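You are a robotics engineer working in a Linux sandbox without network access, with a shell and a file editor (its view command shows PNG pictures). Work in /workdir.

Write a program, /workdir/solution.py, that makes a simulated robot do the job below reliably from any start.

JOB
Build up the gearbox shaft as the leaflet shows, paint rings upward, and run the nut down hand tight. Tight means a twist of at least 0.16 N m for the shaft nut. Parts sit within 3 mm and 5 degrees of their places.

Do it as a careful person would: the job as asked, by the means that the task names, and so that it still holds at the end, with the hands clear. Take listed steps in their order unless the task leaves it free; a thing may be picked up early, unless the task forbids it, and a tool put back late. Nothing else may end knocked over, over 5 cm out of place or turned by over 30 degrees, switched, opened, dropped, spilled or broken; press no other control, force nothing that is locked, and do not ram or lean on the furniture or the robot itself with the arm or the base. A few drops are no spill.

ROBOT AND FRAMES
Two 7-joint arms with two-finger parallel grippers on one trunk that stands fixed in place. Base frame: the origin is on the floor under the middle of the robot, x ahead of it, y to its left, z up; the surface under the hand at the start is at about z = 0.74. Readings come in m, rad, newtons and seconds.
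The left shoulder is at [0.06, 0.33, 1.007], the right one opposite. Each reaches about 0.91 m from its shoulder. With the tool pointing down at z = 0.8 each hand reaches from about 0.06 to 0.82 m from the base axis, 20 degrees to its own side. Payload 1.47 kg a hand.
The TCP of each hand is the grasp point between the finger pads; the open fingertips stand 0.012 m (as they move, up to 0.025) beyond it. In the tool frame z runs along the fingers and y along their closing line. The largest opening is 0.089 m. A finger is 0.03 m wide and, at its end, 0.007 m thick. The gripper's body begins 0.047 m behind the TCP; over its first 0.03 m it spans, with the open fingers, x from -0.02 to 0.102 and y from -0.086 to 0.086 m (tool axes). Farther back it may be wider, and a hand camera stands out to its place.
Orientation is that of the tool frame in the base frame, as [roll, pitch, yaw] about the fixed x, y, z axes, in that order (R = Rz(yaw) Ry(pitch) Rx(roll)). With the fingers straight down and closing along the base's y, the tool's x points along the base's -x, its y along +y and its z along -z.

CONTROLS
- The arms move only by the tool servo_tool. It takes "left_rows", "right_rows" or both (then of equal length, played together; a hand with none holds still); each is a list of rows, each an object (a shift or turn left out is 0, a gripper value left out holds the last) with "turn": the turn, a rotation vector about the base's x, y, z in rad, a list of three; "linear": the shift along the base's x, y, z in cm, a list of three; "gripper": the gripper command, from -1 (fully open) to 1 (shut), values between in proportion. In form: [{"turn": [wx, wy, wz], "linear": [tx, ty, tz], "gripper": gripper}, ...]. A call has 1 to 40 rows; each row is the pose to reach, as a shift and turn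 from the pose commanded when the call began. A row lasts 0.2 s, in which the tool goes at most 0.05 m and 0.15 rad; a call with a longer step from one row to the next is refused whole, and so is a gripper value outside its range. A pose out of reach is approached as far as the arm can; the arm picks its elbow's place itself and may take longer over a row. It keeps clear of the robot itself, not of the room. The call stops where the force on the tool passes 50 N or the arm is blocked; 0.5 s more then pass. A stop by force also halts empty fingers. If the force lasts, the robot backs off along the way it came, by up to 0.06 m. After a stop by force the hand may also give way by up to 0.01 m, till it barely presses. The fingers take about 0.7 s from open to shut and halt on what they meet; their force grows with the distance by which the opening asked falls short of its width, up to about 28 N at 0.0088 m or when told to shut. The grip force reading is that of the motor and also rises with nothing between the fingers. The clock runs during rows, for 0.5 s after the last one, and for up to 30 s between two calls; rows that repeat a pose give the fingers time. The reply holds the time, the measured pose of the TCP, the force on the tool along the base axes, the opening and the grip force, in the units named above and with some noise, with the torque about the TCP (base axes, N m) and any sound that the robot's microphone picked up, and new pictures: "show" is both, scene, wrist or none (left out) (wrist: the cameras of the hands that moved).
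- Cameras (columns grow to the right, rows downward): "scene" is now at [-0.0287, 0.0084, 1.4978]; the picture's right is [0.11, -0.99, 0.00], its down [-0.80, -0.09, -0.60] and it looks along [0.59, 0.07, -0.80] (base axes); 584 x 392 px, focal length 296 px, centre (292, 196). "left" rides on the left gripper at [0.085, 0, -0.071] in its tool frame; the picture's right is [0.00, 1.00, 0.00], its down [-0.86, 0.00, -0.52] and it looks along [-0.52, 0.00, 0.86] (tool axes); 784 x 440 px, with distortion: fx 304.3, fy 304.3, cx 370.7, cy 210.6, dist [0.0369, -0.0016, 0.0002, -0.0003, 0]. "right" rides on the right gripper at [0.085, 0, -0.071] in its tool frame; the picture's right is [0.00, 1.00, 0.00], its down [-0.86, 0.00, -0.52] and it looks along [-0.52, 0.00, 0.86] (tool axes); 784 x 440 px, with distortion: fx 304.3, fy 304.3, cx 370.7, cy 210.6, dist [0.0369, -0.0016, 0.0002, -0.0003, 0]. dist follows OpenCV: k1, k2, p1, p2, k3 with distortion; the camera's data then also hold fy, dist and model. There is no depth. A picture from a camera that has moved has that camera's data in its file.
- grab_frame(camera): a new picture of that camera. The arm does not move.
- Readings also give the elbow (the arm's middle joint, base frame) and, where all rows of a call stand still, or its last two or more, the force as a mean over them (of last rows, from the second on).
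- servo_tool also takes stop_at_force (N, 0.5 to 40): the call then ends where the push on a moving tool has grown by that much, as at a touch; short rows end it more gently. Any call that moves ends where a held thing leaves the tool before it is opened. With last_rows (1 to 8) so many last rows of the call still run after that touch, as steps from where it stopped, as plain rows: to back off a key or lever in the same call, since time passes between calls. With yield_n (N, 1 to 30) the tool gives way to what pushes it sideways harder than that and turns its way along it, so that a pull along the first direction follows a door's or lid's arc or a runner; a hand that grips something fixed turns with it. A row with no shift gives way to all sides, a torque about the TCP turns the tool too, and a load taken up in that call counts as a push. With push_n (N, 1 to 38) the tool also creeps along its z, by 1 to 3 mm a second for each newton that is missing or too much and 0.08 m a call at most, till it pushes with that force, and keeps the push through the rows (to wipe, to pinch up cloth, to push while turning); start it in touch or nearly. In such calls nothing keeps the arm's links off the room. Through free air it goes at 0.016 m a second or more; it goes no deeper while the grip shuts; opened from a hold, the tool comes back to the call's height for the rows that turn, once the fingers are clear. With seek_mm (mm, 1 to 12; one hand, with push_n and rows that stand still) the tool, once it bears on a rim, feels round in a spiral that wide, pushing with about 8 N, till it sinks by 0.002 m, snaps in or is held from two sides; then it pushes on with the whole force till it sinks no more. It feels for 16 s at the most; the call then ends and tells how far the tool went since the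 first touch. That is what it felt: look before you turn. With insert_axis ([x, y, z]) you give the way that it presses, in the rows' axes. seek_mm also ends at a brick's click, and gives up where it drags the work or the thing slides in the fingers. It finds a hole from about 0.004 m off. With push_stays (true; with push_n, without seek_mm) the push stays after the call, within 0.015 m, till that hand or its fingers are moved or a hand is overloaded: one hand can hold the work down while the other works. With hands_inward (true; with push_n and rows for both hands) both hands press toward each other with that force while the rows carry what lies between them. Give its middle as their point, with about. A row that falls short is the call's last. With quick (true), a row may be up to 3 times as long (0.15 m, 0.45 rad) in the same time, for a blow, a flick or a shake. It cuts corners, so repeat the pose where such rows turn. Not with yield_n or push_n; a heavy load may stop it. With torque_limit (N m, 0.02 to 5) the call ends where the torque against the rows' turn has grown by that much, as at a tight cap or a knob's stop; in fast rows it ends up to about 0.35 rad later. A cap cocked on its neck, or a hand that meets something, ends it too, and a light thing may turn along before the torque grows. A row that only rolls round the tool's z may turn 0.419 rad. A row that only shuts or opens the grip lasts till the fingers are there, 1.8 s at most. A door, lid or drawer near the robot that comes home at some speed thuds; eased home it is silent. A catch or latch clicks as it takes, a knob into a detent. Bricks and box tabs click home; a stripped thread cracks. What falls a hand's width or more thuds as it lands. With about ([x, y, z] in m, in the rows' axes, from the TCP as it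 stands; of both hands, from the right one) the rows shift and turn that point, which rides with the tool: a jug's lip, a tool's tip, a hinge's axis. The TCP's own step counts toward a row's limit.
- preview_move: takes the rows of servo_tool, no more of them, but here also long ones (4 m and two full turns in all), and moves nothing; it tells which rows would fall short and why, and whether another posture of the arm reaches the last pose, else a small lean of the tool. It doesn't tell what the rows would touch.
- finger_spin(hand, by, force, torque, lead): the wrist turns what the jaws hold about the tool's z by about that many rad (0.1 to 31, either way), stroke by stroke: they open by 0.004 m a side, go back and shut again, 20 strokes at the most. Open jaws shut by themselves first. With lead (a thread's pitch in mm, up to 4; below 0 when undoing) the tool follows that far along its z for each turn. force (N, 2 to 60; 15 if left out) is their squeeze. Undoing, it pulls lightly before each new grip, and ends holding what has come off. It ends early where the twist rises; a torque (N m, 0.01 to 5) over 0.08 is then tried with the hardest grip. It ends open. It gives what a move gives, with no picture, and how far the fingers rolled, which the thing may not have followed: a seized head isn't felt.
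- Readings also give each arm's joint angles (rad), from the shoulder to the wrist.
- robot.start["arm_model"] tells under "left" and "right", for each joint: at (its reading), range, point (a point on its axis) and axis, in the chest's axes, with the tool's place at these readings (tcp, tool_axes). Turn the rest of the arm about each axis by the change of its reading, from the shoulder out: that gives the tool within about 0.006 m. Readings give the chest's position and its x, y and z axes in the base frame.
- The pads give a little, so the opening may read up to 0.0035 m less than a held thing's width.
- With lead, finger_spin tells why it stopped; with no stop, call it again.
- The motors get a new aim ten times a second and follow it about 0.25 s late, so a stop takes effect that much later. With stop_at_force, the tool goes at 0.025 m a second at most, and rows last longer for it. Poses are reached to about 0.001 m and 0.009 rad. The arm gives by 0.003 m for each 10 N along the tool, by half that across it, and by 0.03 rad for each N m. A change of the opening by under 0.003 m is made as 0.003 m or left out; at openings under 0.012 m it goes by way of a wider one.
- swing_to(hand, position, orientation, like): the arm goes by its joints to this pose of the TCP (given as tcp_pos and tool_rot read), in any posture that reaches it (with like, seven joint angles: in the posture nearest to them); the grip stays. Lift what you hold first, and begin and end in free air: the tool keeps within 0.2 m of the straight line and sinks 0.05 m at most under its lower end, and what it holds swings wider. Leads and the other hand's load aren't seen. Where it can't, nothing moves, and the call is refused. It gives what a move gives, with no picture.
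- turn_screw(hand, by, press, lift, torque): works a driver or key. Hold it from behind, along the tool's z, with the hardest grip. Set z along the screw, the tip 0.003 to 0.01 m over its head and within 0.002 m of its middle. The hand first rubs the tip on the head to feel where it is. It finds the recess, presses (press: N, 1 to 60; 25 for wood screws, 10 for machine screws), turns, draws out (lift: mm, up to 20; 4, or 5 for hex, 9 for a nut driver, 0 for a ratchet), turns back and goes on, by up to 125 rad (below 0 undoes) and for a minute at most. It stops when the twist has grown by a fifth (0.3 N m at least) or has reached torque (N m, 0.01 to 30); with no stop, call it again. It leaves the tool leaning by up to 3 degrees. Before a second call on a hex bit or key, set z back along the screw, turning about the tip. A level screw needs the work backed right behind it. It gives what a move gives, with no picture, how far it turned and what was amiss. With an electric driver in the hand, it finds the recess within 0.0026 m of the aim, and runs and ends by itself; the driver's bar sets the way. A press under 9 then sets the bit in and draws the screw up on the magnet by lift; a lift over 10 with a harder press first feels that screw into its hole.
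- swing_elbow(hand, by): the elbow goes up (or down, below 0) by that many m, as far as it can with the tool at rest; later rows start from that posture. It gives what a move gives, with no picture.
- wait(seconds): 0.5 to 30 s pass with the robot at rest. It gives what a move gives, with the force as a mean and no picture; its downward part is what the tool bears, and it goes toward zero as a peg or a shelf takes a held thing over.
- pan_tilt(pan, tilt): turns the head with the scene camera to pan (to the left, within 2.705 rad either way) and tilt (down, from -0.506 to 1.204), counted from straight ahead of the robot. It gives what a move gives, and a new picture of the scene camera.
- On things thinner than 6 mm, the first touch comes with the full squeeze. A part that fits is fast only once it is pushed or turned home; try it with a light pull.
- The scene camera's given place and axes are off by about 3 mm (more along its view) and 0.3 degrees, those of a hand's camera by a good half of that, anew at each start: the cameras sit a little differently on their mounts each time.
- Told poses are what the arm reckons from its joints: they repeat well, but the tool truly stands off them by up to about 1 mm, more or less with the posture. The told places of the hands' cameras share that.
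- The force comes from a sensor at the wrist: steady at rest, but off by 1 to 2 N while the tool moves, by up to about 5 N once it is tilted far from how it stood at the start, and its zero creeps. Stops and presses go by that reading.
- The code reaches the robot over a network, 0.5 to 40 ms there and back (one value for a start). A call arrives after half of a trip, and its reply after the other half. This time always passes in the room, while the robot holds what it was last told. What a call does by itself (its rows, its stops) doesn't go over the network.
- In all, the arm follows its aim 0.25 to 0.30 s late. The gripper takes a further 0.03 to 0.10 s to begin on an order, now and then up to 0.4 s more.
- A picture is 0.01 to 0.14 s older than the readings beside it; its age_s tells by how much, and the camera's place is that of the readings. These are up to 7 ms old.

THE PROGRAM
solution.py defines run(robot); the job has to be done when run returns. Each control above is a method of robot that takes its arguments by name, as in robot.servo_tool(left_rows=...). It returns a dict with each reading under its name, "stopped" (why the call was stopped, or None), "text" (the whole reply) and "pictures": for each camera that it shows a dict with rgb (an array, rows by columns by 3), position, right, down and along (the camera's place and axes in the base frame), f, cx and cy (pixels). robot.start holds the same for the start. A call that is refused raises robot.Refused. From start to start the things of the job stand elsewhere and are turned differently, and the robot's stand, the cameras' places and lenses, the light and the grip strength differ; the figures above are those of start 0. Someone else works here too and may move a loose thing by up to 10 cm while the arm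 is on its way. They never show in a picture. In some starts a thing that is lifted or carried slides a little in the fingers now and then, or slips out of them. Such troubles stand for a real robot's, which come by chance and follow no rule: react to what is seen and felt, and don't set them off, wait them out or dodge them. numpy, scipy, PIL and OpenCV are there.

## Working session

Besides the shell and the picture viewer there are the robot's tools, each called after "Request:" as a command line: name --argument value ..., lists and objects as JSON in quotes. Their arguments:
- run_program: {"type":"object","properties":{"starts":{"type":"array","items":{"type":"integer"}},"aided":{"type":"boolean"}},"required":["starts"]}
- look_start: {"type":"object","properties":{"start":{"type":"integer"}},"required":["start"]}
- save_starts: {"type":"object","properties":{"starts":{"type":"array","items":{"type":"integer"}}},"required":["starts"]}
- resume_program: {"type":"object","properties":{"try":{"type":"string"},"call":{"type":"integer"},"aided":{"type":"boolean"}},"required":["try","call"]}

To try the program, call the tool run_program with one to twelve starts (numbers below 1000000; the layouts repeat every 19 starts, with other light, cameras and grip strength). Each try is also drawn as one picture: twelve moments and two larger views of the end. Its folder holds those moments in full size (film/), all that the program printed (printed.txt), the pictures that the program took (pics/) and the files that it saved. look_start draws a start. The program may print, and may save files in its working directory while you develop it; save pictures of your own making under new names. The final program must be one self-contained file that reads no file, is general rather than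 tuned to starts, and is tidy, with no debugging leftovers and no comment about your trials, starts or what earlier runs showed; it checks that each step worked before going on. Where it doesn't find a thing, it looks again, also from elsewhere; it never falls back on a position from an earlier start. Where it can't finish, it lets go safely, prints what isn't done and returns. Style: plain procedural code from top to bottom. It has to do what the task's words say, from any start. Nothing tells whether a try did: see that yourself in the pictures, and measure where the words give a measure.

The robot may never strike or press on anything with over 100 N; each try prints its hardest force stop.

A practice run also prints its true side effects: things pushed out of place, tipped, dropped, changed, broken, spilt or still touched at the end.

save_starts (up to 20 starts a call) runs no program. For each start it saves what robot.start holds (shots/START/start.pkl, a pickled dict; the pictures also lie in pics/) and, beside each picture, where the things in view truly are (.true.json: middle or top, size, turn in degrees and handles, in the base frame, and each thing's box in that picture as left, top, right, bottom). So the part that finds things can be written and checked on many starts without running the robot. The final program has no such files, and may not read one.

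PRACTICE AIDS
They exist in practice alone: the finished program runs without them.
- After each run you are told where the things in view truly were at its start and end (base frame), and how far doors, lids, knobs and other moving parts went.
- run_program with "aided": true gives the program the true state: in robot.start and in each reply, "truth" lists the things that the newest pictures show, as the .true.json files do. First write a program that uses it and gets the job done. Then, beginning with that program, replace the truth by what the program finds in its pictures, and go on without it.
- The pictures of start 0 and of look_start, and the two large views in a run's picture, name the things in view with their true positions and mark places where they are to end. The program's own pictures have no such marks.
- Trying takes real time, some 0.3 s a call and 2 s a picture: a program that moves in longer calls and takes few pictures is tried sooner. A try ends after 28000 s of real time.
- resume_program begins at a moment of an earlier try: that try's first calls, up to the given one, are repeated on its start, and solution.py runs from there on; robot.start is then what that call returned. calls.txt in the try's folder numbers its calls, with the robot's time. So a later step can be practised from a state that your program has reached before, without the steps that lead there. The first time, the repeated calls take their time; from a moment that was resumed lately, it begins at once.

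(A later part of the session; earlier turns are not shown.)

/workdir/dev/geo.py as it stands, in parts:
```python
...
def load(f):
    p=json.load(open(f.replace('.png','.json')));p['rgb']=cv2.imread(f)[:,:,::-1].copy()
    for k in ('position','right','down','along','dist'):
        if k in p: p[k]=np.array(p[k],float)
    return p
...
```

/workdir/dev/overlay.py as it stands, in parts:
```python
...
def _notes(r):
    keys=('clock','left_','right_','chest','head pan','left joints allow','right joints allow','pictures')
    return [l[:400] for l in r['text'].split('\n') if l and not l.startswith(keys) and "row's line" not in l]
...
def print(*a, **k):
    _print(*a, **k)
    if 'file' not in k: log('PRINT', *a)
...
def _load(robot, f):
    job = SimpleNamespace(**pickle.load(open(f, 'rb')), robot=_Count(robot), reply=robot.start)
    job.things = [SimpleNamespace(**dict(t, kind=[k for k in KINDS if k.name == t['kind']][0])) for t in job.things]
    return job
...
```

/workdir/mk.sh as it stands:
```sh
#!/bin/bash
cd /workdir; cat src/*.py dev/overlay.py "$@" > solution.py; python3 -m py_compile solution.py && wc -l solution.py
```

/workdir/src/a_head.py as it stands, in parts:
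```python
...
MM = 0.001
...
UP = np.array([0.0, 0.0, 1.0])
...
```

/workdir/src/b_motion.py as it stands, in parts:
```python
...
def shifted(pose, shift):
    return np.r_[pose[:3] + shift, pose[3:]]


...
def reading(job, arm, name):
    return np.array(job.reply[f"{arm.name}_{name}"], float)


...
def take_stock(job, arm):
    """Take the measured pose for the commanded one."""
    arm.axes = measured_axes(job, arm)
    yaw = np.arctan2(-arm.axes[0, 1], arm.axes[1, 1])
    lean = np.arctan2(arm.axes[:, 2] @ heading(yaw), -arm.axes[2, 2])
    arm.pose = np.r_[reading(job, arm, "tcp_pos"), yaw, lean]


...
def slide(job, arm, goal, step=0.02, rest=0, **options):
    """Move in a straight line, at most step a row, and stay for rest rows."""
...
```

Request:
run_program --starts '[2,8,10,11,18,14,15,3]' --aided true

```text
start 2: the program ran to its end; ended at 1372 s after 635 calls; force stops 0; side effects: none; picture: runs/024_start2/film.png
truly, at the start (base frame, m): thrust washer middle [0.458, 0.122, 0.754], turned -71.0 degrees; needle bearing middle [0.647, 0.149, 0.754], turned -66.0 degrees; red-ringed gear middle [0.745, 0.148, 0.754], turned 92.0 degrees; brass synchro ring middle [0.569, -0.429, 0.744], turned -167.0 degrees; synchro hub middle [0.49, 0.005, 0.746], turned -73.0 degrees; shift sleeve middle [0.659, -0.369, 0.752], turned -8.0 degrees; brass synchro ring middle [0.621, 0.448, 0.744], turned -119.0 degrees; needle bearing middle [0.738, 0.049, 0.754], turned -156.0 degrees; yellow-ringed gear middle [0.693, -0.245, 0.754], turned 143.0 degrees; thrust washer middle [0.487, -0.127, 0.754], turned -85.0 degrees; green-ringed gear middle [0.683, 0.303, 0.749], turned 150.0 degrees; spacer tube middle [0.492, -0.333, 0.748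], turned 50.0 degrees; blue-ringed gear middle [0.703, -0.117, 0.749], turned 33.0 degrees; ball bearing middle [0.528, 0.409, 0.747], turned -144.0 degrees; white-ringed gear middle [0.564, 0.281, 0.749], turned -177.0 degrees; dark lock washer middle [0.578, -0.244, 0.754], turned -111.0 degrees
truly, at the end (base frame, m): red-ringed gear middle [0.635, 0.0, 0.804], turned 71.0 degrees; shift sleeve middle [0.635, 0.001, 0.822], turned 23.0 degrees; yellow-ringed gear middle [0.634, 0.0, 0.844], turned 174.0 degrees; green-ringed gear middle [0.635, 0.0, 0.871], turned 107.0 degrees; blue-ringed gear middle [0.635, 0.001, 0.906], turned 12.0 degrees; ball bearing middle [0.636, 0.0, 0.923], turned -178.0 degrees; white-ringed gear middle [0.635, 0.0, 0.939], turned 132.0 degrees; dark lock washer middle [0.635, 0.001, 0.951], turned -79.0 degrees; shaft nut middle [0.635, 0.0, 0.961], turned -120.0 degrees
the needle bearing had to be laid in a handier place
the green gear slipped out of the fingers
the ball bearing slipped out of the fingers
the shaft is built up and its nut is tight

start 8: the program ran to its end; ended at 990 s after 527 calls; force stops 13, the hardest at 80 N; side effects: none; picture: runs/024_start8/film.png
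truly, at the start (base frame, m): thrust washer middle [0.53, 0.1, 0.754], turned -83.0 degrees; needle bearing middle [0.788, 0.046, 0.754], turned 76.0 degrees; red-ringed gear middle [0.575, 0.235, 0.754], turned -85.0 degrees; brass synchro ring middle [0.618, -0.477, 0.744], turned 80.0 degrees; synchro hub middle [0.769, -0.036, 0.746], turned 6.0 degrees; shift sleeve middle [0.506, -0.102, 0.752], turned -120.0 degrees; brass synchro ring middle [0.479, 0.322, 0.744], turned 113.0 degrees; needle bearing middle [0.648, 0.105, 0.754], turned -21.0 degrees; yellow-ringed gear middle [0.617, -0.305, 0.754], turned -28.0 degrees; thrust washer middle [0.599, -0.202, 0.754], turned -64.0 degrees; green-ringed gear middle [0.762, 0.128, 0.749], turned 60.0 degrees; spacer tube middle [0.502, -0.46, 0.748], turned 8.0 degrees; blue-ringed gear middle [0.724, -0.208, 0.749], turned -3.0 degrees; ball bearing middle [0.721, 0.254, 0.747], turned 71.0 degrees; white-ringed gear middle [0.455, 0.222, 0.749], turned -15.0 degrees; dark lock washer middle [0.464, -0.224, 0.754], turned -113.0 degrees
truly, at the end (base frame, m): red-ringed gear middle [0.635, -0.05, 0.804], turned -130.0 degrees; shift sleeve middle [0.635, -0.05, 0.822], turned -112.0 degrees; yellow-ringed gear middle [0.635, -0.05, 0.844], turned 10.0 degrees; green-ringed gear middle [0.635, -0.05, 0.871], turned 36.0 degrees; spacer tube middle [0.635, -0.049, 0.889], turned 67.0 degrees; blue-ringed gear middle [0.635, -0.05, 0.906], turned 23.0 degrees; ball bearing middle [0.635, -0.05, 0.923], turned 36.0 degrees; white-ringed gear middle [0.455, 0.222, 0.749], turned -15.0 degrees; dark lock washer middle [0.464, -0.224, 0.754], turned -113.0 degrees; shaft nut middle [0.442, 0.015, 0.747],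 turned 147.0 degrees; washer rest middle [0.599, -0.202, 0.748], turned -64.0 degrees; washer rest middle [0.53, 0.099, 0.748], turned -83.0 degrees; washer rest middle [0.464, -0.224, 0.748], turned -113.0 degrees; leaflet middle [0.954, -0.132, 0.873], turned -82.0 degrees
the arm fell short
stopped in row 3 (right hand): the force on the tool passed its limit at 60 N (the readings are from after the stop); the commanded pose is now the measured one
stopped in row 3 (right hand): the force on the tool passed its limit at 59 N (the readings are from after the stop); the commanded pose is now the measured one
stopped in row 3 (right hand): the force on the tool passed its limit at 60 N (the readings are from after the stop); the commanded pose is now the measured one
stopped in row 3 (right hand): the force on the tool passed its limit at 60 N (the readings are from after the stop); the commanded pose is now the measured one
stopped in row 3 (right hand): the force on the tool passed its limit at 80 N (the readings are from after the stop); the commanded pose is now the measured one
stopped in row 3 (right hand): the force on the tool passed its limit at 58 N (the readings are from after the stop); the commanded pose is now the measured one
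stopped in row 3 (right hand): the force on the tool passed its limit at 60 N (the readings are from after the stop); the commanded pose is now the measured one
stopped in row 3 (right hand): the force on the tool passed its limit at 71 N (the readings are from after the stop); the commanded pose is now the measured one
stopped in row 3 (right hand): the force on the tool passed its limit at 70 N (the readings are from after the stop); the commanded pose is now the measured one
stopped in row 3 (right hand): the force on the tool passed its limit at 71 N (the readings are from after the stop); the commanded pose is now the measured one
the white gear could not be fitted; not fitted: white gear, lock washer, shaft nut
stopped in row 3 (right hand): the force on the tool passed its limit at 78 N (the readings are from after the stop); the commanded pose is now the measured one
stopped in row 3 (right hand): the force on the tool passed its limit at 67 N (the readings are from after the stop); the commanded pose is now the measured one
stopped in row 3 (right hand): the force on the tool passed its limit at 70 N (the readings are from after the stop); the commanded pose is now the measured one

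start 10: the program ran to its end; ended at 1494 s after 711 calls; force stops 0; side effects: none; picture: runs/024_start10/film.png
truly, at the start (base frame, m): thrust washer middle [0.417, 0.26, 0.754], turned -88.0 degrees; needle bearing middle [0.695, 0.044, 0.754], turned -92.0 degrees; red-ringed gear middle [0.638, 0.482, 0.754], turned -20.0 degrees; brass synchro ring middle [0.57, -0.3, 0.744], turned -74.0 degrees; synchro hub middle [0.785, 0.436, 0.746], turned 110.0 degrees; shift sleeve middle [0.606, -0.188, 0.752], turned -161.0 degrees; brass synchro ring middle [0.535, 0.549, 0.744], turned 77.0 degrees; needle bearing middle [0.49, 0.418, 0.754], turned 90.0 degrees; yellow-ringed gear middle [0.706, -0.063, 0.754], turned -100.0 degrees; thrust washer middle [0.453, -0.04, 0.754], turned -87.0 degrees; green-ringed gear middle [0.709, 0.184, 0.749], turned 77.0 degrees; spacer tube middle [0.467, -0.285, 0.748], turned -60.0 degrees; blue-ringed gear middle [0.552, -0.052, 0.749], turned -172.0 degrees; ball bearing middle [0.502, 0.35, 0.747], turned -94.0 degrees; white-ringed gear middle [0.455, 0.142, 0.749], turned 58.0 degrees; dark lock washer middle [0.491, -0.146, 0.754], turned -82.0 degrees
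truly, at the end (base frame, m): red-ringed gear middle [0.585, 0.099, 0.804], turned -72.0 degrees; shift sleeve middle [0.584, 0.1, 0.822], turned -53.0 degrees; yellow-ringed gear middle [0.584, 0.099, 0.844], turned -60.0 degrees; green-ringed gear middle [0.585, 0.1, 0.871], turned 131.0 degrees; blue-ringed gear middle [0.585, 0.1, 0.906], turned 162.0 degrees; ball bearing middle [0.585, 0.1, 0.923], turned -168.0 degrees; white-ringed gear middle [0.585, 0.1, 0.939], turned 36.0 degrees; dark lock washer middle [0.584, 0.1, 0.951], turned -54.0 degrees; shaft nut middle [0.585, 0.1, 0.961], turned -54.0 degrees
the thrust washer slipped out of the fingers
the red gear may have moved
the red gear is not where it was
the synchro hub slipped out of the fingers
the thrust washer is not where it was
the white gear slipped out of the fingers
the white gear may have moved
the shaft is built up and its nut is tight

start 11: the program ran to its end; ended at 988 s after 530 calls; force stops 13, the hardest at 79 N; side effects: gb bearing is still touched; picture: runs/024_start11/film.png
truly, at the start (base frame, m): thrust washer middle [0.394, 0.169, 0.754], turned -88.0 degrees; needle bearing middle [0.685, -0.061, 0.754], turned -133.0 degrees; red-ringed gear middle [0.4, 0.412, 0.754], turned 52.0 degrees; brass synchro ring middle [0.343, -0.24, 0.744], turned 90.0 degrees; synchro hub middle [0.672, 0.053, 0.746], turned -95.0 degrees; shift sleeve middle [0.698, -0.399, 0.752], turned 155.0 degrees; brass synchro ring middle [0.556, 0.452, 0.744], turned 99.0 degrees; needle bearing middle [0.577, 0.356, 0.754], turned 159.0 degrees; yellow-ringed gear middle [0.471, -0.378, 0.754], turned -77.0 degrees; thrust washer middle [0.44, -0.17, 0.754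], turned -109.0 degrees; green-ringed gear middle [0.567, 0.244, 0.749], turned -5.0 degrees; spacer tube middle [0.371, -0.408, 0.748], turned -159.0 degrees; blue-ringed gear middle [0.553, -0.201, 0.749], turned 168.0 degrees; ball bearing middle [0.468, 0.276, 0.747], turned 39.0 degrees; white-ringed gear middle [0.421, -0.053, 0.749], turned -180.0 degrees; dark lock washer middle [0.467, -0.255, 0.754], turned -78.0 degrees
truly, at the end (base frame, m): red-ringed gear middle [0.534, -0.001, 0.804], turned 1.0 degrees; shift sleeve middle [0.535, 0.0, 0.822], turned -149.0 degrees; yellow-ringed gear middle [0.535, 0.0, 0.844], turned -21.0 degrees; green-ringed gear middle [0.535, 0.0, 0.871], turned -41.0 degrees; spacer tube middle [0.535, 0.001, 0.889], turned -103.0 degrees; blue-ringed gear middle [0.535, 0.0, 0.906], turned -136.0 degrees; ball bearing middle [0.535, 0.0, 0.923], turned 12.0 degrees; white-ringed gear middle [0.421, -0.053, 0.749], turned -180.0 degrees; dark lock washer middle [0.467, -0.255, 0.754], turned -78.0 degrees; shaft nut middle [0.358, 0.097, 0.747], turned 122.0 degrees; washer rest middle [0.44, -0.17, 0.748], turned -109.0 degrees; washer rest middle [0.394, 0.169, 0.748], turned -88.0 degrees; washer rest middle [0.467, -0.255, 0.748], turned -78.0 degrees; leaflet middle [0.841, -0.05, 0.873], turned -89.0 degrees
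stopped in row 3 (right hand): the force on the tool passed its limit at 67 N (the readings are from after the stop); the commanded pose is now the measured one
stopped in row 3 (right hand): the force on the tool passed its limit at 79 N (the readings are from after the stop); the commanded pose is now the measured one
stopped in row 3 (right hand): the force on the tool passed its limit at 68 N (the readings are from after the stop); the commanded pose is now the measured one
stopped in row 3 (right hand): the force on the tool passed its limit at 71 N (the readings are from after the stop); the commanded pose is now the measured one
stopped in row 3 (right hand): the force on the tool passed its limit at 74 N (the readings are from after the stop); the commanded pose is now the measured one
stopped in row 3 (right hand): the force on the tool passed its limit at 60 N (the readings are from after the stop); the commanded pose is now the measured one
stopped in row 3 (right hand): the force on the tool passed its limit at 79 N (the readings are from after the stop); the commanded pose is now the measured one
stopped in row 3 (right hand): the force on the tool passed its limit at 60 N (the readings are from after the stop); the commanded pose is now the measured one
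stopped in row 3 (right hand): the force on the tool passed its limit at 60 N (the readings are from after the stop); the commanded pose is now the measured one
stopped in row 3 (right hand): the force on the tool passed its limit at 59 N (the readings are from after the stop); the commanded pose is now the measured one
the white gear could not be fitted; not fitted: white gear, lock washer, shaft nut
stopped in row 3 (right hand): the force on the tool passed its limit at 61 N (the readings are from after the stop); the commanded pose is now the measured one
stopped in row 3 (right hand): the force on the tool passed its limit at 72 N (the readings are from after the stop); the commanded pose is now the measured one
stopped in row 3 (right hand): the force on the tool passed its limit at 78 N (the readings are from after the stop); the commanded pose is now the measured one

start 18: the program ran to its end; ended at 949 s after 521 calls; force stops 13, the hardest at 78 N; side effects: gb bearing is still touched; picture: runs/024_start18/film.png
truly, at the start (base frame, m): thrust washer middle [0.477, 0.18, 0.754], turned -113.0 degrees; needle bearing middle [0.731, -0.105, 0.754], turned -175.0 degrees; red-ringed gear middle [0.702, 0.348, 0.754], turned 97.0 degrees; brass synchro ring middle [0.601, -0.449, 0.744], turned -139.0 degrees; synchro hub middle [0.736, 0.087, 0.746], turned 16.0 degrees; shift sleeve middle [0.699, -0.21, 0.752], turned -174.0 degrees; brass synchro ring middle [0.456, 0.392, 0.744], turned 22.0 degrees; needle bearing middle [0.432, -0.063, 0.754], turned -176.0 degrees; yellow-ringed gear middle [0.722, -0.331, 0.754], turned 160.0 degrees; thrust washer middle [0.492, -0.137, 0.754], turned -81.0 degrees; green-ringed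 gear middle [0.72, 0.201, 0.749], turned 153.0 degrees; spacer tube middle [0.529, -0.262, 0.748], turned -26.0 degrees; blue-ringed gear middle [0.423, 0.064, 0.749], turned 119.0 degrees; ball bearing middle [0.38, 0.237, 0.747], turned 89.0 degrees; white-ringed gear middle [0.519, 0.306, 0.749], turned -20.0 degrees; dark lock washer middle [0.447, -0.238, 0.754], turned -124.0 degrees
truly, at the end (base frame, m): red-ringed gear middle [0.585, 0.0, 0.804], turned 53.0 degrees; shift sleeve middle [0.585, 0.0, 0.822], turned -141.0 degrees; yellow-ringed gear middle [0.584, 0.0, 0.844], turned -157.0 degrees; green-ringed gear middle [0.585, 0.0, 0.871], turned 120.0 degrees; spacer tube middle [0.585, 0.0, 0.889], turned 8.0 degrees; blue-ringed gear middle [0.585, 0.0, 0.906], turned 116.0 degrees; ball bearing middle [0.585, 0.0, 0.923], turned 65.0 degrees; white-ringed gear middle [0.519, 0.306, 0.749], turned -20.0 degrees; dark lock washer middle [0.447, -0.238, 0.754], turned -124.0 degrees; shaft nut middle [0.494, 0.103, 0.747], turned 166.0 degrees; washer rest middle [0.492, -0.137, 0.748], turned -81.0 degrees; washer rest middle [0.477, 0.18, 0.748], turned -113.0 degrees; leaflet middle [0.896, -0.024, 0.873], turned -94.0 degrees; washer rest middle [0.447, -0.238, 0.748], turned -124.0 degrees
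the thrust washer may have moved
stopped in row 3 (left hand): the force on the tool passed its limit at 60 N (the readings are from after the stop); the commanded pose is now the measured one
stopped in row 3 (left hand): the force on the tool passed its limit at 73 N (the readings are from after the stop); the commanded pose is now the measured one
stopped in row 3 (left hand): the force on the tool passed its limit at 60 N (the readings are from after the stop); the commanded pose is now the measured one
stopped in row 3 (left hand): the force on the tool passed its limit at 59 N (the readings are from after the stop); the commanded pose is now the measured one
stopped in row 3 (left hand): the force on the tool passed its limit at 60 N (the readings are from after the stop); the commanded pose is now the measured one
stopped in row 3 (left hand): the force on the tool passed its limit at 78 N (the readings are from after the stop); the commanded pose is now the measured one
stopped in row 3 (left hand): the force on the tool passed its limit at 61 N (the readings are from after the stop); the commanded pose is now the measured one
stopped in row 3 (left hand): the force on the tool passed its limit at 66 N (the readings are from after the stop); the commanded pose is now the measured one
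stopped in row 3 (left hand): the force on the tool passed its limit at 58 N (the readings are from after the stop); the commanded pose is now the measured one
stopped in row 3 (left hand): the force on the tool passed its limit at 71 N (the readings are from after the stop); the commanded pose is now the measured one
the white gear could not be fitted; not fitted: white gear, lock washer, shaft nut
stopped in row 3 (left hand): the force on the tool passed its limit at 60 N (the readings are from after the stop); the commanded pose is now the measured one
stopped in row 3 (left hand): the force on the tool passed its limit at 73 N (the readings are from after the stop); the commanded pose is now the measured one
stopped in row 3 (left hand): the force on the tool passed its limit at 75 N (the readings are from after the stop); the commanded pose is now the measured one

start 14: the program ran to its end; ended at 917 s after 507 calls; force stops 13, the hardest at 81 N; side effects: gb bearing is still touched; picture: runs/024_start14/film.png
truly, at the start (base frame, m): thrust washer middle [0.369, -0.019, 0.754], turned -83.0 degrees; needle bearing middle [0.349, -0.37, 0.754], turned 113.0 degrees; red-ringed gear middle [0.54, 0.118, 0.754], turned 4.0 degrees; brass synchro ring middle [0.449, -0.482, 0.744], turned -78.0 degrees; synchro hub middle [0.401, -0.107, 0.746], turned 24.0 degrees; shift sleeve middle [0.655, -0.42, 0.752], turned 168.0 degrees; brass synchro ring middle [0.424, 0.09, 0.744], turned 171.0 degrees; needle bearing middle [0.327, -0.102, 0.754], turned 77.0 degrees; yellow-ringed gear middle [0.517, -0.283, 0.754], turned 10.0 degrees; thrust washer middle [0.371, -0.214, 0.754], turned -89.0 degrees; green-ringed gear middle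 [0.683, 0.13, 0.749], turned 67.0 degrees; spacer tube middle [0.381, -0.445, 0.748], turned -27.0 degrees; blue-ringed gear middle [0.668, -0.061, 0.749], turned 163.0 degrees; ball bearing middle [0.73, 0.234, 0.747], turned 70.0 degrees; white-ringed gear middle [0.349, 0.23, 0.749], turned -164.0 degrees; dark lock washer middle [0.504, -0.383, 0.754], turned -113.0 degrees
truly, at the end (base frame, m): red-ringed gear middle [0.535, -0.1, 0.804], turned -49.0 degrees; shift sleeve middle [0.535, -0.1, 0.822], turned -145.0 degrees; yellow-ringed gear middle [0.535, -0.1, 0.844], turned 57.0 degrees; green-ringed gear middle [0.535, -0.1, 0.871], turned 33.0 degrees; spacer tube middle [0.535, -0.1, 0.889], turned 30.0 degrees; blue-ringed gear middle [0.535, -0.1, 0.906], turned -131.0 degrees; ball bearing middle [0.535, -0.1, 0.923], turned 26.0 degrees; white-ringed gear middle [0.349, 0.23, 0.749], turned -164.0 degrees; dark lock washer middle [0.504, -0.383, 0.754], turned -113.0 degrees; shaft nut middle [0.662, -0.227, 0.747], turned -38.0 degrees; washer rest middle [0.369, -0.018, 0.748], turned -83.0 degrees; washer rest middle [0.371, -0.214, 0.748], turned -89.0 degrees; leaflet middle [0.851, -0.047, 0.873], turned -92.0 degrees; washer rest middle [0.504, -0.383, 0.748], turned -113.0 degrees
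stopped in row 3 (right hand): the force on the tool passed its limit at 72 N (the readings are from after the stop); the commanded pose is now the measured one
stopped in row 3 (right hand): the force on the tool passed its limit at 60 N (the readings are from after the stop); the commanded pose is now the measured one
stopped in row 3 (right hand): the force on the tool passed its limit at 61 N (the readings are from after the stop); the commanded pose is now the measured one
stopped in row 3 (right hand): the force on the tool passed its limit at 74 N (the readings are from after the stop); the commanded pose is now the measured one
stopped in row 3 (right hand): the force on the tool passed its limit at 73 N (the readings are from after the stop); the commanded pose is now the measured one
stopped in row 3 (right hand): the force on the tool passed its limit at 81 N (the readings are from after the stop); the commanded pose is now the measured one
stopped in row 3 (right hand): the force on the tool passed its limit at 74 N (the readings are from after the stop); the commanded pose is now the measured one
stopped in row 3 (right hand): the force on the tool passed its limit at 61 N (the readings are from after the stop); the commanded pose is now the measured one
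stopped in row 3 (right hand): the force on the tool passed its limit at 61 N (the readings are from after the stop); the commanded pose is now the measured one
stopped in row 3 (right hand): the force on the tool passed its limit at 61 N (the readings are from after the stop); the commanded pose is now the measured one
the white gear could not be fitted; not fitted: white gear, lock washer, shaft nut
stopped in row 3 (right hand): the force on the tool passed its limit at 62 N (the readings are from after the stop); the commanded pose is now the measured one
stopped in row 3 (right hand): the force on the tool passed its limit at 62 N (the readings are from after the stop); the commanded pose is now the measured one
stopped in row 3 (right hand): the force on the tool passed its limit at 69 N (the readings are from after the stop); the commanded pose is now the measured one

start 15: the program ran to its end; ended at 1149 s after 619 calls; force stops 13, the hardest at 81 N; side effects: gb bearing is still touched; picture: runs/024_start15/film.png
truly, at the start (base frame, m): thrust washer middle [0.361, 0.151, 0.754], turned -89.0 degrees; needle bearing middle [0.588, -0.099, 0.754], turned -99.0 degrees; red-ringed gear middle [0.522, 0.474, 0.754], turned -14.0 degrees; brass synchro ring middle [0.369, -0.385, 0.744], turned 54.0 degrees; synchro hub middle [0.345, 0.234, 0.746], turned -66.0 degrees; shift sleeve middle [0.324, -0.057, 0.752], turned 165.0 degrees; brass synchro ring middle [0.412, 0.495, 0.744], turned 30.0 degrees; needle bearing middle [0.517, 0.191, 0.754], turned -59.0 degrees; yellow-ringed gear middle [0.461, -0.249, 0.754], turned -81.0 degrees; thrust washer middle [0.303, -0.152, 0.754], turned -76.0 degrees; green-ringed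 gear middle [0.544, 0.328, 0.749], turned -132.0 degrees; spacer tube middle [0.559, -0.158, 0.748], turned 66.0 degrees; blue-ringed gear middle [0.616, -0.008, 0.749], turned 160.0 degrees; ball bearing middle [0.357, 0.347, 0.747], turned -117.0 degrees; white-ringed gear middle [0.336, 0.067, 0.749], turned -137.0 degrees; dark lock washer middle [0.37, -0.291, 0.754], turned -75.0 degrees
truly, at the end (base frame, m): red-ringed gear middle [0.485, 0.0, 0.804], turned -83.0 degrees; shift sleeve middle [0.485, 0.0, 0.822], turned 164.0 degrees; yellow-ringed gear middle [0.485, 0.0, 0.844], turned -35.0 degrees; green-ringed gear middle [0.485, 0.0, 0.871], turned 179.0 degrees; blue-ringed gear middle [0.485, 0.0, 0.906], turned 110.0 degrees; ball bearing middle [0.485, 0.0, 0.923], turned -102.0 degrees; white-ringed gear middle [0.336, 0.067, 0.749], turned -137.0 degrees; dark lock washer middle [0.37, -0.291, 0.754], turned -75.0 degrees; shaft nut middle [0.292, -0.221, 0.747], turned 85.0 degrees; washer rest middle [0.361, 0.151, 0.748], turned -89.0 degrees; washer rest middle [0.303, -0.153, 0.748], turned -76.0 degrees; leaflet middle [0.787, 0.102, 0.873], turned -93.0 degrees; washer rest middle [0.37, -0.291, 0.748], turned -75.0 degrees
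the blue gear slipped out of the fingers
the ball bearing slipped out of the fingers
the ball bearing slipped out of the fingers
stopped in row 3 (left hand): the force on the tool passed its limit at 81 N (the readings are from after the stop); the commanded pose is now the measured one
stopped in row 3 (left hand): the force on the tool passed its limit at 59 N (the readings are from after the stop); the commanded pose is now the measured one
stopped in row 3 (left hand): the force on the tool passed its limit at 75 N (the readings are from after the stop); the commanded pose is now the measured one
stopped in row 3 (left hand): the force on the tool passed its limit at 71 N (the readings are from after the stop); the commanded pose is now the measured one
stopped in row 3 (left hand): the force on the tool passed its limit at 80 N (the readings are from after the stop); the commanded pose is now the measured one
stopped in row 3 (left hand): the force on the tool passed its limit at 74 N (the readings are from after the stop); the commanded pose is now the measured one
stopped in row 3 (left hand): the force on the tool passed its limit at 60 N (the readings are from after the stop); the commanded pose is now the measured one
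stopped in row 3 (left hand): the force on the tool passed its limit at 60 N (the readings are from after the stop); the commanded pose is now the measured one
stopped in row 3 (left hand): the force on the tool passed its limit at 78 N (the readings are from after the stop); the commanded pose is now the measured one
stopped in row 3 (left hand): the force on the tool passed its limit at 61 N (the readings are from after the stop); the commanded pose is now the measured one
the white gear could not be fitted; not fitted: white gear, lock washer, shaft nut
stopped in row 3 (left hand): the force on the tool passed its limit at 60 N (the readings are from after the stop); the commanded pose is now the measured one
stopped in row 3 (left hand): the force on the tool passed its limit at 60 N (the readings are from after the stop); the commanded pose is now the measured one
stopped in row 3 (left hand): the force on the tool passed its limit at 60 N (the readings are from after the stop); the commanded pose is now the measured one

start 3: the program ran to its end; ended at 1331 s after 596 calls; force stops 0; side effects: none; picture: runs/024_start3/film.png
truly, at the start (base frame, m): thrust washer middle [0.464, 0.147, 0.754], turned -96.0 degrees; needle bearing middle [0.377, -0.095, 0.754], turned 175.0 degrees; red-ringed gear middle [0.742, 0.383, 0.754], turned -30.0 degrees; brass synchro ring middle [0.609, -0.114, 0.744], turned -21.0 degrees; synchro hub middle [0.649, 0.27, 0.746], turned -173.0 degrees; shift sleeve middle [0.717, -0.183, 0.752], turned -36.0 degrees; brass synchro ring middle [0.568, 0.114, 0.744], turned 111.0 degrees; needle bearing middle [0.668, 0.118, 0.754], turned -171.0 degrees; yellow-ringed gear middle [0.685, -0.287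, 0.754], turned 8.0 degrees; thrust washer middle [0.45, -0.124, 0.754], turned -73.0 degrees; green-ringed gear middle [0.458, 0.23, 0.749], turned -178.0 degrees; spacer tube middle [0.475, -0.334, 0.748], turned 147.0 degrees; blue-ringed gear middle [0.565, -0.235, 0.749], turned -114.0 degrees; ball bearing middle [0.555, 0.433, 0.747], turned -143.0 degrees; white-ringed gear middle [0.42, -0.018, 0.749], turned -62.0 degrees; dark lock washer middle [0.458, -0.212, 0.754], turned -78.0 degrees
truly, at the end (base frame, m): red-ringed gear middle [0.584, 0.0, 0.804], turned -114.0 degrees; shift sleeve middle [0.585, 0.001, 0.822], turned -22.0 degrees; yellow-ringed gear middle [0.585, 0.0, 0.844], turned 72.0 degrees; green-ringed gear middle [0.585, 0.0, 0.871], turned 138.0 degrees; blue-ringed gear middle [0.585, 0.0, 0.906], turned -41.0 degrees; ball bearing middle [0.585, 0.0, 0.923], turned 163.0 degrees; white-ringed gear middle [0.585, 0.0, 0.939], turned -58.0 degrees; dark lock washer middle [0.585, 0.0, 0.951], turned -54.0 degrees; shaft nut middle [0.585, 0.0, 0.961], turned 118.0 degrees
the shaft nut may have moved
the shaft is built up and its nut is tight
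```

```bash
cd /workdir && for s in 11 3; do awk '/STEP ball/,/STEP lock/' runs/024_start$s/log.txt | head -24 | cut -c1-330; echo; done; grep -n "" runs/024_start11/calls.txt | sed -n '492,508p' | cut -c1-260; grep -h SLIP runs/024*/log.txt
```

```text
STEP ball bearing 176.0 t 885.0 real 916 call 464
  unwind right [ 0.2  -0.56 -0.68  2.03 -0.34  1.56 -2.21]
  unwound [-0.49 -0.4  -0.2   2.05 -0.08  1.49 -2.48]
hover left [ 0.41 -0.14  0.77  0.48  0.75] [-0.3  -0.15] 0.76
   gripped t 905.1 e [-0.34  0.39 -0.03] F [0.2, -0.6, -0.2] w 0.0461 j3 0.239  
   spy over off [ 0.09  0.66 -0.27] tilt 0 [243. 257.]
   lower 214: 214.4 t 916.0 e [ 0.2  -0.22  0.37] F [0.1, -1.0, -1.7] w 0.0461 j3 0.403  
  centre 0.16 play -0.04
  centre 0.59 play 0.0
  felt shaft left [-0.2   0.68]
   lower 199: 204.0 t 929.9 e [0. 0. 0.] F [-1.4, 0.4, 5.4] w 0.0461 j3 0.398  
  unwind left [-0.11 -0.46 -0.49  2.04 -0.2   1.52 -2.35]
  unwound [-0.56 -0.4  -0.15  2.04 -0.05  1.49 -2.5 ]
   PRESS 18 201.6 t 955.0 e [0. 0. 0.] F [-2.3, 0.2, 18.5] w 0.0304 j3 0.405  
   PRESS 28 191.6 t 958.6 e [0. 0. 0.] F [-0.7, 0.3, 25.3] w 0.0281 j3 0.405  
   PRESS 38 176.1 t 962.2 e [0. 0. 0.] F [0.0, 1.7, 37.5] w 0.0288 j3 0.401  
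   PRESS 38 175.9 t 965.8 e [0. 0. 0.] F [0.3, 2.0, 37.9] w 0.0288 j3 0.403  
STEP white gear 190.0 t 967.4 real 1038 call 504
PRINT stopped in row 3 (right hand): the force on the tool passed its limit at 67 N (the readings are from after the stop); the commanded pose is now the measured one
PRINT stopped in row 3 (right hand): the force on the tool passed its limit at 79 N (the readings are from after the stop); the commanded pose is now the measured one
PRINT stopped in row 3 (right hand): the force on the tool passed its limit at 68 N (the readings are from after the stop); the commanded pose is now the measured one
PRINT stopped in row 3 (right hand): the force on the tool passed its limit at 71 N (the readings are from after the stop); the commanded pose is now the measured one
PRINT stopped in row 3 (right hand): the force on the tool passed its limit at 74 N (the readings are from after the stop); the commanded pose is now the measured one
PRINT stopped in row 3 (right hand): the force on the tool passed its limit at 60 N (the readings are from after the stop); the commanded pose is now the measured one

STEP ball bearing 176.0 t 915.1 real 920 call 465
  unwind right [ 0.4  -0.67 -0.78  2.02 -0.46  1.62 -2.1 ]
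  unwound [-0.48 -0.41 -0.2   2.05 -0.09  1.49 -2.48]
hover left [0.5  0.2  0.77 0.67 0.75] [-0.15 -0.15] 2.11
   gripped t 935.3 e [ 0.56 -0.08  0.17] F [1.0, -0.1, -1.3] w 0.0455 j3 -0.403  
   spy over off [ 0.37  1.16 -0.37] tilt 0 [243. 257.]
   lower 214: 214.1 t 947.0 e [-0.55  0.16  0.07] F [1.2, -0.4, -1.3] w 0.0455 j3 0.035  
  centre -0.2 play -0.13
  centre -0.16 play -0.01
  felt shaft left [-0.25 -0.64]
   lower 199: 203.2 t 960.7 e [0. 0. 0.] F [0.3, 0.6, 5.2] w 0.0455 j3 0.03  
  unwind left [ 0.11 -0.52 -0.63  2.04 -0.3   1.54 -2.26]
  unwound [-0.57 -0.4  -0.14  2.06 -0.05  1.48 -2.51]
   PRESS 18 183.5 t 986.5 e [0. 0. 0.] F [0.4, 0.8, 12.6] w 0.0299 j3 0.351  
   PRESS 28 176.2 t 990.0 e [0. 0. 0.] F [0.0, 0.4, 27.3] w 0.0273 j3 0.349  
   PRESS 38 176.0 t 993.6 e [0. 0. 0.] F [2.7, 0.6, 37.4] w 0.0281 j3 0.351  
STEP white gear 190.0 t 995.2 real 1046 call 504
hover right [ 0.47 -0.72  0.77  0.72  0.75] [-0.5 -0.3] 0.74
   gripped t 1009.0 e [-0.28 -0.26 -0.18] F [0.9, 0.3, 0.1] w 0.0528 j3 0.236  
   spy over off [-0.23  0.58  0.18] tilt 0 [243. 262.]
   lower 214: 213.6 t 1019.0 e [ 0.05 -0.06 -0.38] F [0.8, 0.1, -1.7] w 0.0528 j3 0.127  
  centre 0.02 play 0.17
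  centre 0.09 play 0.15
  felt shaft right [-0.65  0.64]

492:492 934.4 s servo_tool
493:493 934.5 s preview_move
494:494 939.7 s servo_tool
495:495 941.0 s swing_to
496:496 941.0 s preview_move
497:497 946.8 s servo_tool
498:498 947.5 s servo_tool
499:499 951.4 s servo_tool
500:500 955.0 s servo_tool
501:501 958.6 s servo_tool
502:502 962.2 s servo_tool
503:503 965.8 s servo_tool
504:504 967.4 s servo_tool
505:505 967.5 s preview_move
506:506 969.1 s servo_tool
507:507 969.1 s preview_move
508:508 970.6 s servo_tool
SLIP thrust washer [  0.3    1.36 243.87] 103.7 ng left the tool; the commanded pose is now the measured one
SLIP synchro hub [199.6  336.57  42.92] 409.7 ng left the tool; the commanded pose is now the measured one
SLIP white gear [  5.19  68.08 243.42] 1087.6 ng left the tool; the commanded pose is now the measured one
SLIP blue gear [121.18 -97.6   46.17] 906.7 ng left the tool; the commanded pose is now the measured one
SLIP ball bearing [-128.02  346.91   46.08] 1014.2 ng left the tool; the commanded pose is now the measured one
SLIP ball bearing [ -0.24 115.46  96.07] 1033.5 ng left the tool; the commanded pose is now the measured one
SLIP green gear [ 48.08 303.12  45.38] 787.6 ng left the tool; the commanded pose is now the measured one
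SLIP ball bearing [  4.02  59.63 242.97] 979.4 ng left the tool; the commanded pose is now the measured one
```

```bash
cd /workdir && cat > dev/x2.py <<'E'
def run(robot):
    job = _load(robot, '/workdir/runs/024_start11/job464.pkl')
    for arm in job.arms: take_stock(job, arm)
    arm = job.arms[1]
    print(arm.pose/MM, robot.start['text'][-500:])
    print(slide(job, arm, shifted(arm.pose, 0.053*UP), 0.008))
    print(arm.pose/MM, reading(job, arm, 'tcp_pos')/MM, reading(job, arm, 'wrist_force'), _notes(job.reply), job.reply['clock'])
E
./mk.sh dev/x2.py
```

```text
1250 solution.py
```

Request:
resume_program --try "024_start11" --call 503 --aided true

```text
start 11: the program ran to its end; ended at 967 s after 1 calls; force stops 0; side effects: gb bearing is still touched; picture: runs/025_start11/film.png
truly, at the start (base frame, m): thrust washer middle [0.394, 0.169, 0.754], turned -88.0 degrees; needle bearing middle [0.685, -0.061, 0.754], turned -133.0 degrees; red-ringed gear middle [0.4, 0.412, 0.754], turned 52.0 degrees; brass synchro ring middle [0.343, -0.24, 0.744], turned 90.0 degrees; synchro hub middle [0.672, 0.053, 0.746], turned -95.0 degrees; shift sleeve middle [0.698, -0.399, 0.752], turned 155.0 degrees; brass synchro ring middle [0.556, 0.452, 0.744], turned 99.0 degrees; needle bearing middle [0.577, 0.356, 0.754], turned 159.0 degrees; yellow-ringed gear middle [0.471, -0.378, 0.754], turned -77.0 degrees; thrust washer middle [0.44, -0.17, 0.754], turned -109.0 degrees; green-ringed gear middle [0.567, 0.244, 0.749], turned -5.0 degrees; spacer tube middle [0.371, -0.408, 0.748], turned -159.0 degrees; blue-ringed gear middle [0.553, -0.201, 0.749], turned 168.0 degrees; ball bearing middle [0.468, 0.276, 0.747],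 turned 39.0 degrees; white-ringed gear middle [0.421, -0.053, 0.749], turned -180.0 degrees; dark lock washer middle [0.467, -0.255, 0.754], turned -78.0 degrees
truly, at the end (base frame, m): thrust washer middle [0.535, 0.0, 0.788], turned -105.0 degrees; red-ringed gear middle [0.534, -0.001, 0.804], turned 1.0 degrees; brass synchro ring middle [0.535, 0.0, 0.834], turned 126.0 degrees; synchro hub middle [0.535, 0.0, 0.824], turned -48.0 degrees; shift sleeve middle [0.535, 0.0, 0.822], turned -149.0 degrees; brass synchro ring middle [0.534, 0.0, 0.814], turned 43.0 degrees; needle bearing middle [0.535, 0.0, 0.804], turned 96.0 degrees; yellow-ringed gear middle [0.535, 0.0, 0.844], turned -21.0 degrees; thrust washer middle [0.535, 0.001, 0.86], turned -79.0 degrees; green-ringed gear middle [0.535, 0.0, 0.871], turned -41.0 degrees; spacer tube middle [0.535, 0.0, 0.889], turned -103.0 degrees; blue-ringed gear middle [0.535, 0.0, 0.906], turned -136.0 degrees; ball bearing middle [0.535, 0.0, 0.923], turned 12.0 degrees; white-ringed gear middle [0.421, -0.053, 0.749], turned -180.0 degrees; dark lock washer middle [0.467, -0.255, 0.754], turned -78.0 degrees; shaft nut middle [0.358, 0.097, 0.747], turned 122.0 degrees
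[ 533.8     1.7   954.4  -291.62    4.  ] ol_rot: [-3.136, 0.004, 2.85]
right_wrist_force: [0.3, 2.0, 37.9]
right_mean force: [0.4, 1.65, 37.84]
right_torque: [-0.18, -0.11, -0.16]
right_grip_width: 0.0288
right_gripper_force: 5.0
right_joint angles: [0.283, 0.405, 0.403, 1.58, -0.173, 1.196, -2.129]
right_elbow: [0.208, -0.266, 1.257]
right joints allow a turn about the tool's z of: [5.411, -1.047]
chest position: [-0.0005, 0.0002, 1.007]
chest axes: [[1.0, 0.0, 0.0006], [0.0, 1.0, 0.0], [-0.0006, 0.0, 1.0]]
head pan, tilt: [0.0, 0.93]
stopped in row 4 (right hand): the held thing left the tool; the commanded pose is now the measured one
[ 529.8    -4.1   955.5  -298.29  -14.01] [529.8  -4.1 955.5] [-0.8  1.   0.8] ['stopped in row 4 (right hand): the held thing left the tool; the commanded pose is now the measured one'] 967.4
```

```bash
cd /workdir && sed -n '1,22p' runs/024_start10/log.txt | cut -c1-220; grep -n -B6 -A12 "SLIP white" runs/024_start10/log.txt | cut -c1-200;  grep -n -B3 -A6 "washer is not" runs/024_start10/log.txt | cut -c1-200; grep -h -E "gripped|SLIP" runs/024_start{10,15,2}/log.txt | grep -B1 SLIP | cut -c1-70
```

```text
  unwind left [ 0.56 -0.77 -0.85  2.01 -0.55  1.69 -1.98]
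  unwound [-0.31 -0.43 -0.34  2.05 -0.14  1.5  -2.41]
  unwind right [ 0.31 -0.62 -0.74  2.03 -0.4   1.59 -2.14]
  unwound [-0.48 -0.41 -0.21  2.05 -0.09  1.49 -2.46]
shaft [586.65  99.65 740.  ] mounts [-1.95  0.08 -1.28 -5.53  2.45  0.77] [ 0.83  0.77  1.27 -5.02 -2.31  1.42] things 16 t 75.1
survey err [ 0.03 -0.75] [0.57 0.53] 15 15
STEP thrust washer 46.0 t 75.1 real 77 call 61
hover left [ 0.36 -0.2   0.78  0.73  0.75] [-0.35 -0.15] 1.2
   gripped t 98.1 e [ 0.52 -0.39  0.07] F [0.0, -0.6, 0.3] w 0.0479 j3 0.922  
SLIP thrust washer [  0.3    1.36 243.87] 103.7 ng left the tool; the commanded pose is now the measured one
PRINT the thrust washer slipped out of the fingers
hover right [ 0.48 -0.64  0.78  0.64  0.75] [0.5  0.15] 0.94
   gripped t 124.7 e [-0.19 -0.21  0.07] F [0.4, -0.3, -0.7] w 0.0479 j3 -0.01  
   spy over off [0.82 1.24 0.23] tilt 0 [243. 247.]
   lower 214: 214.4 t 135.1 e [-0.27 -0.39  0.37] F [0.8, 0.1, -1.1] w 0.0479 j3 0.038  
  centre -2.24 play 0.06
  centre -0.5 play -0.06
  felt shaft right [-2.27 -0.69]
   lower 126: 126.5 t 150.4 e [0.14 0.31 0.47] F [0.5, -0.3, -1.5] w 0.0479 j3 -0.049  
   lower 41: 49.2 t 160.0 e [0.74 0.51 0.  ] F [0.6, 0.0, 0.0] w 0.0479 j3 -0.14 STOP 
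   spy down off [-0.28  0.74 -0.17] tilt 0 [48. 53.]
   PRESS 47.5 t 167.2 e [ 0.07 -0.18  0.  ] F [0.6, -0.5, -0.3] w 0.0289 j3 -0.131 STOP 
198-   PRESS 28 196.1 t 1060.1 e [0. 0. 0.] F [-0.8, -0.6, 25.8] w 0.0272 j3 -0.065  
199-   PRESS 38 176.2 t 1063.7 e [0. 0. 0.] F [-0.9, -0.1, 38.1] w 0.0286 j3 -0.058  
200-   PRESS 38 176.1 t 1067.3 e [0. 0. 0.] F [0.7, -0.6, 37.5] w 0.0286 j3 -0.058  
201-STEP white gear 190.0 t 1069.0 real 1108 call 574
202-hover left [ 0.43 -0.45  0.77  0.63  0.75] [-0.5  0. ] 0.84
203-   gripped t 1082.4 e [-0.14  0.59  0.32] F [0.0, -0.2, -0.1] w 0.0517 j3 -0.016  
204:SLIP white gear [  5.19  68.08 243.42] 1087.6 ng left the tool; the commanded pose is now the measured one
205-PRINT the white gear slipped out of the fingers
206-hover left [ 0.58 -0.25  0.77  4.97  0.75] [ 1.15 -3.8 ] 0.07
207-PRINT the white gear may have moved
208-hover left [ 0.58 -0.25  0.77  4.97  0.75] [ 1.15 -3.65] 0.0
209-   gripped t 1167.6 e [-0.37  0.01 -0.18] F [-0.4, -0.5, -0.3] w 0.052 j3 -1.253  
210-   spy over off [ 1.73 -1.65  4.68] tilt 165 [240. 273.]
211-   lower 214: 229.0 t 1177.5 e [-0.07  0.18  0.  ] F [-0.1, 0.1, -0.5] w 0.052 j3 -1.803 STOP 
212-   lower 214: 229.5 t 1181.6 e [-0.15  0.26  0.  ] F [-0.7, -0.2, 0.1] w 0.052 j3 -1.796 STOP 
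213-   lower 214: 216.8 t 1186.8 e [-0.58  0.8   0.  ] F [-0.9, 0.0, -2.3] w 0.052 j3 -1.777 STOP 
214-  centre -2.8 play -0.73
215-  centre 0.33 play -0.2
216-  felt shaft left [-2.47  3.78]
140-   lower 85: 89.6 t 724.0 e [0.04 0.41 0.  ] F [1.5, 0.2, -2.2] w 0.0717 j3 -0.01 STOP 
141-   spy down off [-1.97 -0.57  0.45] tilt 0 [ 90. 118.]
142-STEP thrust washer 118.0 t 729.1 real 713 call 396
143:PRINT the thrust washer is not where it was
144-hover left [ 0.5  -0.19  0.76  0.54  0.75] [ 0.15 -0.5 ] 1.15
145-   gripped t 766.4 e [ 0.62 -0.66  3.37] F [-0.4, -0.1, 6.2] w 0.0479 j3 -0.29  
146-   spy over off [ 1.57  0.65 -3.37] tilt 0 [240. 244.]
147-   lower 214: 213.8 t 776.6 e [ 0.26 -0.52 -0.23] F [0.0, -0.5, -0.5] w 0.0479 j3 -0.183  
148-  centre -0.31 play 0.07
149-  centre 0.76 play 0.38
   gripped t 98.1 e [ 0.52 -0.39  0.07] F [0.0, -0.6, 0.3] w 0.0479 j3
SLIP thrust washer [  0.3    1.36 243.87] 103.7 ng left the tool; the 
--
   gripped t 408.0 e [-0.31 -0.38 -0.48] F [-0.6, 0.0, 0.1] w 0.053 j3
SLIP synchro hub [199.6  336.57  42.92] 409.7 ng left the tool; the co
--
   gripped t 1082.4 e [-0.14  0.59  0.32] F [0.0, -0.2, -0.1] w 0.0517
SLIP white gear [  5.19  68.08 243.42] 1087.6 ng left the tool; the co
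--
   gripped t 903.7 e [-0.16 -0.41  0.07] F [-1.2, 0.0, 2.2] w 0.057 j3
SLIP blue gear [121.18 -97.6   46.17] 906.7 ng left the tool; the comm
--
   gripped t 1012.6 e [0.01 0.34 0.67] F [0.2, -0.5, -0.6] w 0.0455 j3
SLIP ball bearing [-128.02  346.91   46.08] 1014.2 ng left the tool; t
   gripped t 1029.1 e [-0.06 -0.07 -0.13] F [0.2, -0.4, -0.6] w 0.0455
SLIP ball bearing [ -0.24 115.46  96.07] 1033.5 ng left the tool; the 
--
   gripped t 786.0 e [-0.63  0.11 -0.42] F [-0.3, 0.3, 0.0] w 0.0627 j
SLIP green gear [ 48.08 303.12  45.38] 787.6 ng left the tool; the com
--
   gripped t 973.1 e [-0.57  0.39  0.27] F [-0.4, -0.1, -0.1] w 0.0456
SLIP ball bearing [  4.02  59.63 242.97] 979.4 ng left the tool; the c
```

```bash
cd /workdir && ls runs/024_start10/pics | grep png | tail -42 | tr '\n' ' '; sed -n '575,660p' runs/024_start10/calls.txt | grep -c grab; python3 -c "
import json,glob
f=sorted(glob.glob('shots/0/pics/*scene*.true.json'))[0]
d=json.load(open(f));print(json.dumps(d)[:900])"; cat dev/mont.py
```

```text
462_left.png 465_left.png 468_left.png 471_left.png 478_left.png 490_left.png 501_left.png 507_left.png 514_left.png 526_left.png 534_right.png 537_right.png 544_right.png 556_right.png 564_right.png 572_left.png 580_left.png 591_left.png 597_left.png 600_left.png 608_left.png 633_left.png 636_left.png 645_left.png 648_left.png 651_left.png 654_left.png 658_left.png 664_left.png 667_left.png 671_left.png 678_left.png 696_left.png 711_right.png 714_right.png 721_right.png 725_right.png 743_left.png 747_left.png 754_left.png 755_scene.png 758_left.png 12
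{"time_s": 0.0, "things": [{"name": "thrust washer", "centre": [0.395, 0.165, 0.754], "size": [0.048, 0.048, 0.004], "yaw": -109.0, "tilt": 0, "foot_top_z": [0.752, 0.756], "box": [248, 220, 264, 235]}, {"name": "needle bearing", "centre": [0.613, 0.185, 0.754], "size": [0.032, 0.032, 0.028], "yaw": 88.0, "tilt": 0, "foot_top_z": [0.74, 0.768], "box": [257, 164, 267, 177]}, {"name": "red-ringed gear", "centre": [0.446, 0.458, 0.754], "size": [0.083, 0.083, 0.028], "yaw": -111.0, "tilt": 0, "foot_top_z": [0.74, 0.768], "box": [150, 192, 180, 217]}, {"name": "brass synchro ring", "centre": [0.55, -0.237, 0.744], "size": [0.054, 0.054, 0.008], "yaw": -159.0, "tilt": 0, "foot_top_z": [0.74, 0.748], "box": [383, 192, 400, 207]}, {"name": "synchro hub", "centre": [0.671, 0.082, 0.746], "size": [0.053, 0.053, 0.012], "yaw": -112.0, "tilt": 0, "foot_top_z": [0.74, 0.752], "box": [287, 155, 297, 
import cv2,numpy as np,sys
def mont(files,cols,scale=1.0,out='v/m.png'):
    ims=[cv2.imread(f) if isinstance(f,str) else f for f in files]
    ims=[cv2.resize(i,None,fx=scale,fy=scale,interpolation=cv2.INTER_AREA if scale<1 else cv2.INTER_CUBIC) for i in ims]
    h=max(i.shape[0] for i in ims);w=max(i.shape[1] for i in ims)
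    rows=(len(ims)+cols-1)//cols
    M=np.zeros((rows*h,cols*w,3),np.uint8)
    for k,i in enumerate(ims):
        M[k//cols*h:k//cols*h+i.shape[0],k%cols*w:k%cols*w+i.shape[1]]=i
    cv2.imwrite(out,M)
if __name__=='__main__':
    mont(sys.argv[4:],int(sys.argv[2]),float(sys.argv[3]),sys.argv[1])
```

```bash
cd /workdir && P=runs/024_start10/pics; python3 dev/mont.py v/m.png 2 1.0 $P/633_left.png $P/645_left.png $P/648_left.png $P/651_left.png $P/654_left.png $P/658_left.png $P/664_left.png $P/667_left.png
```

```text
(no output)
```

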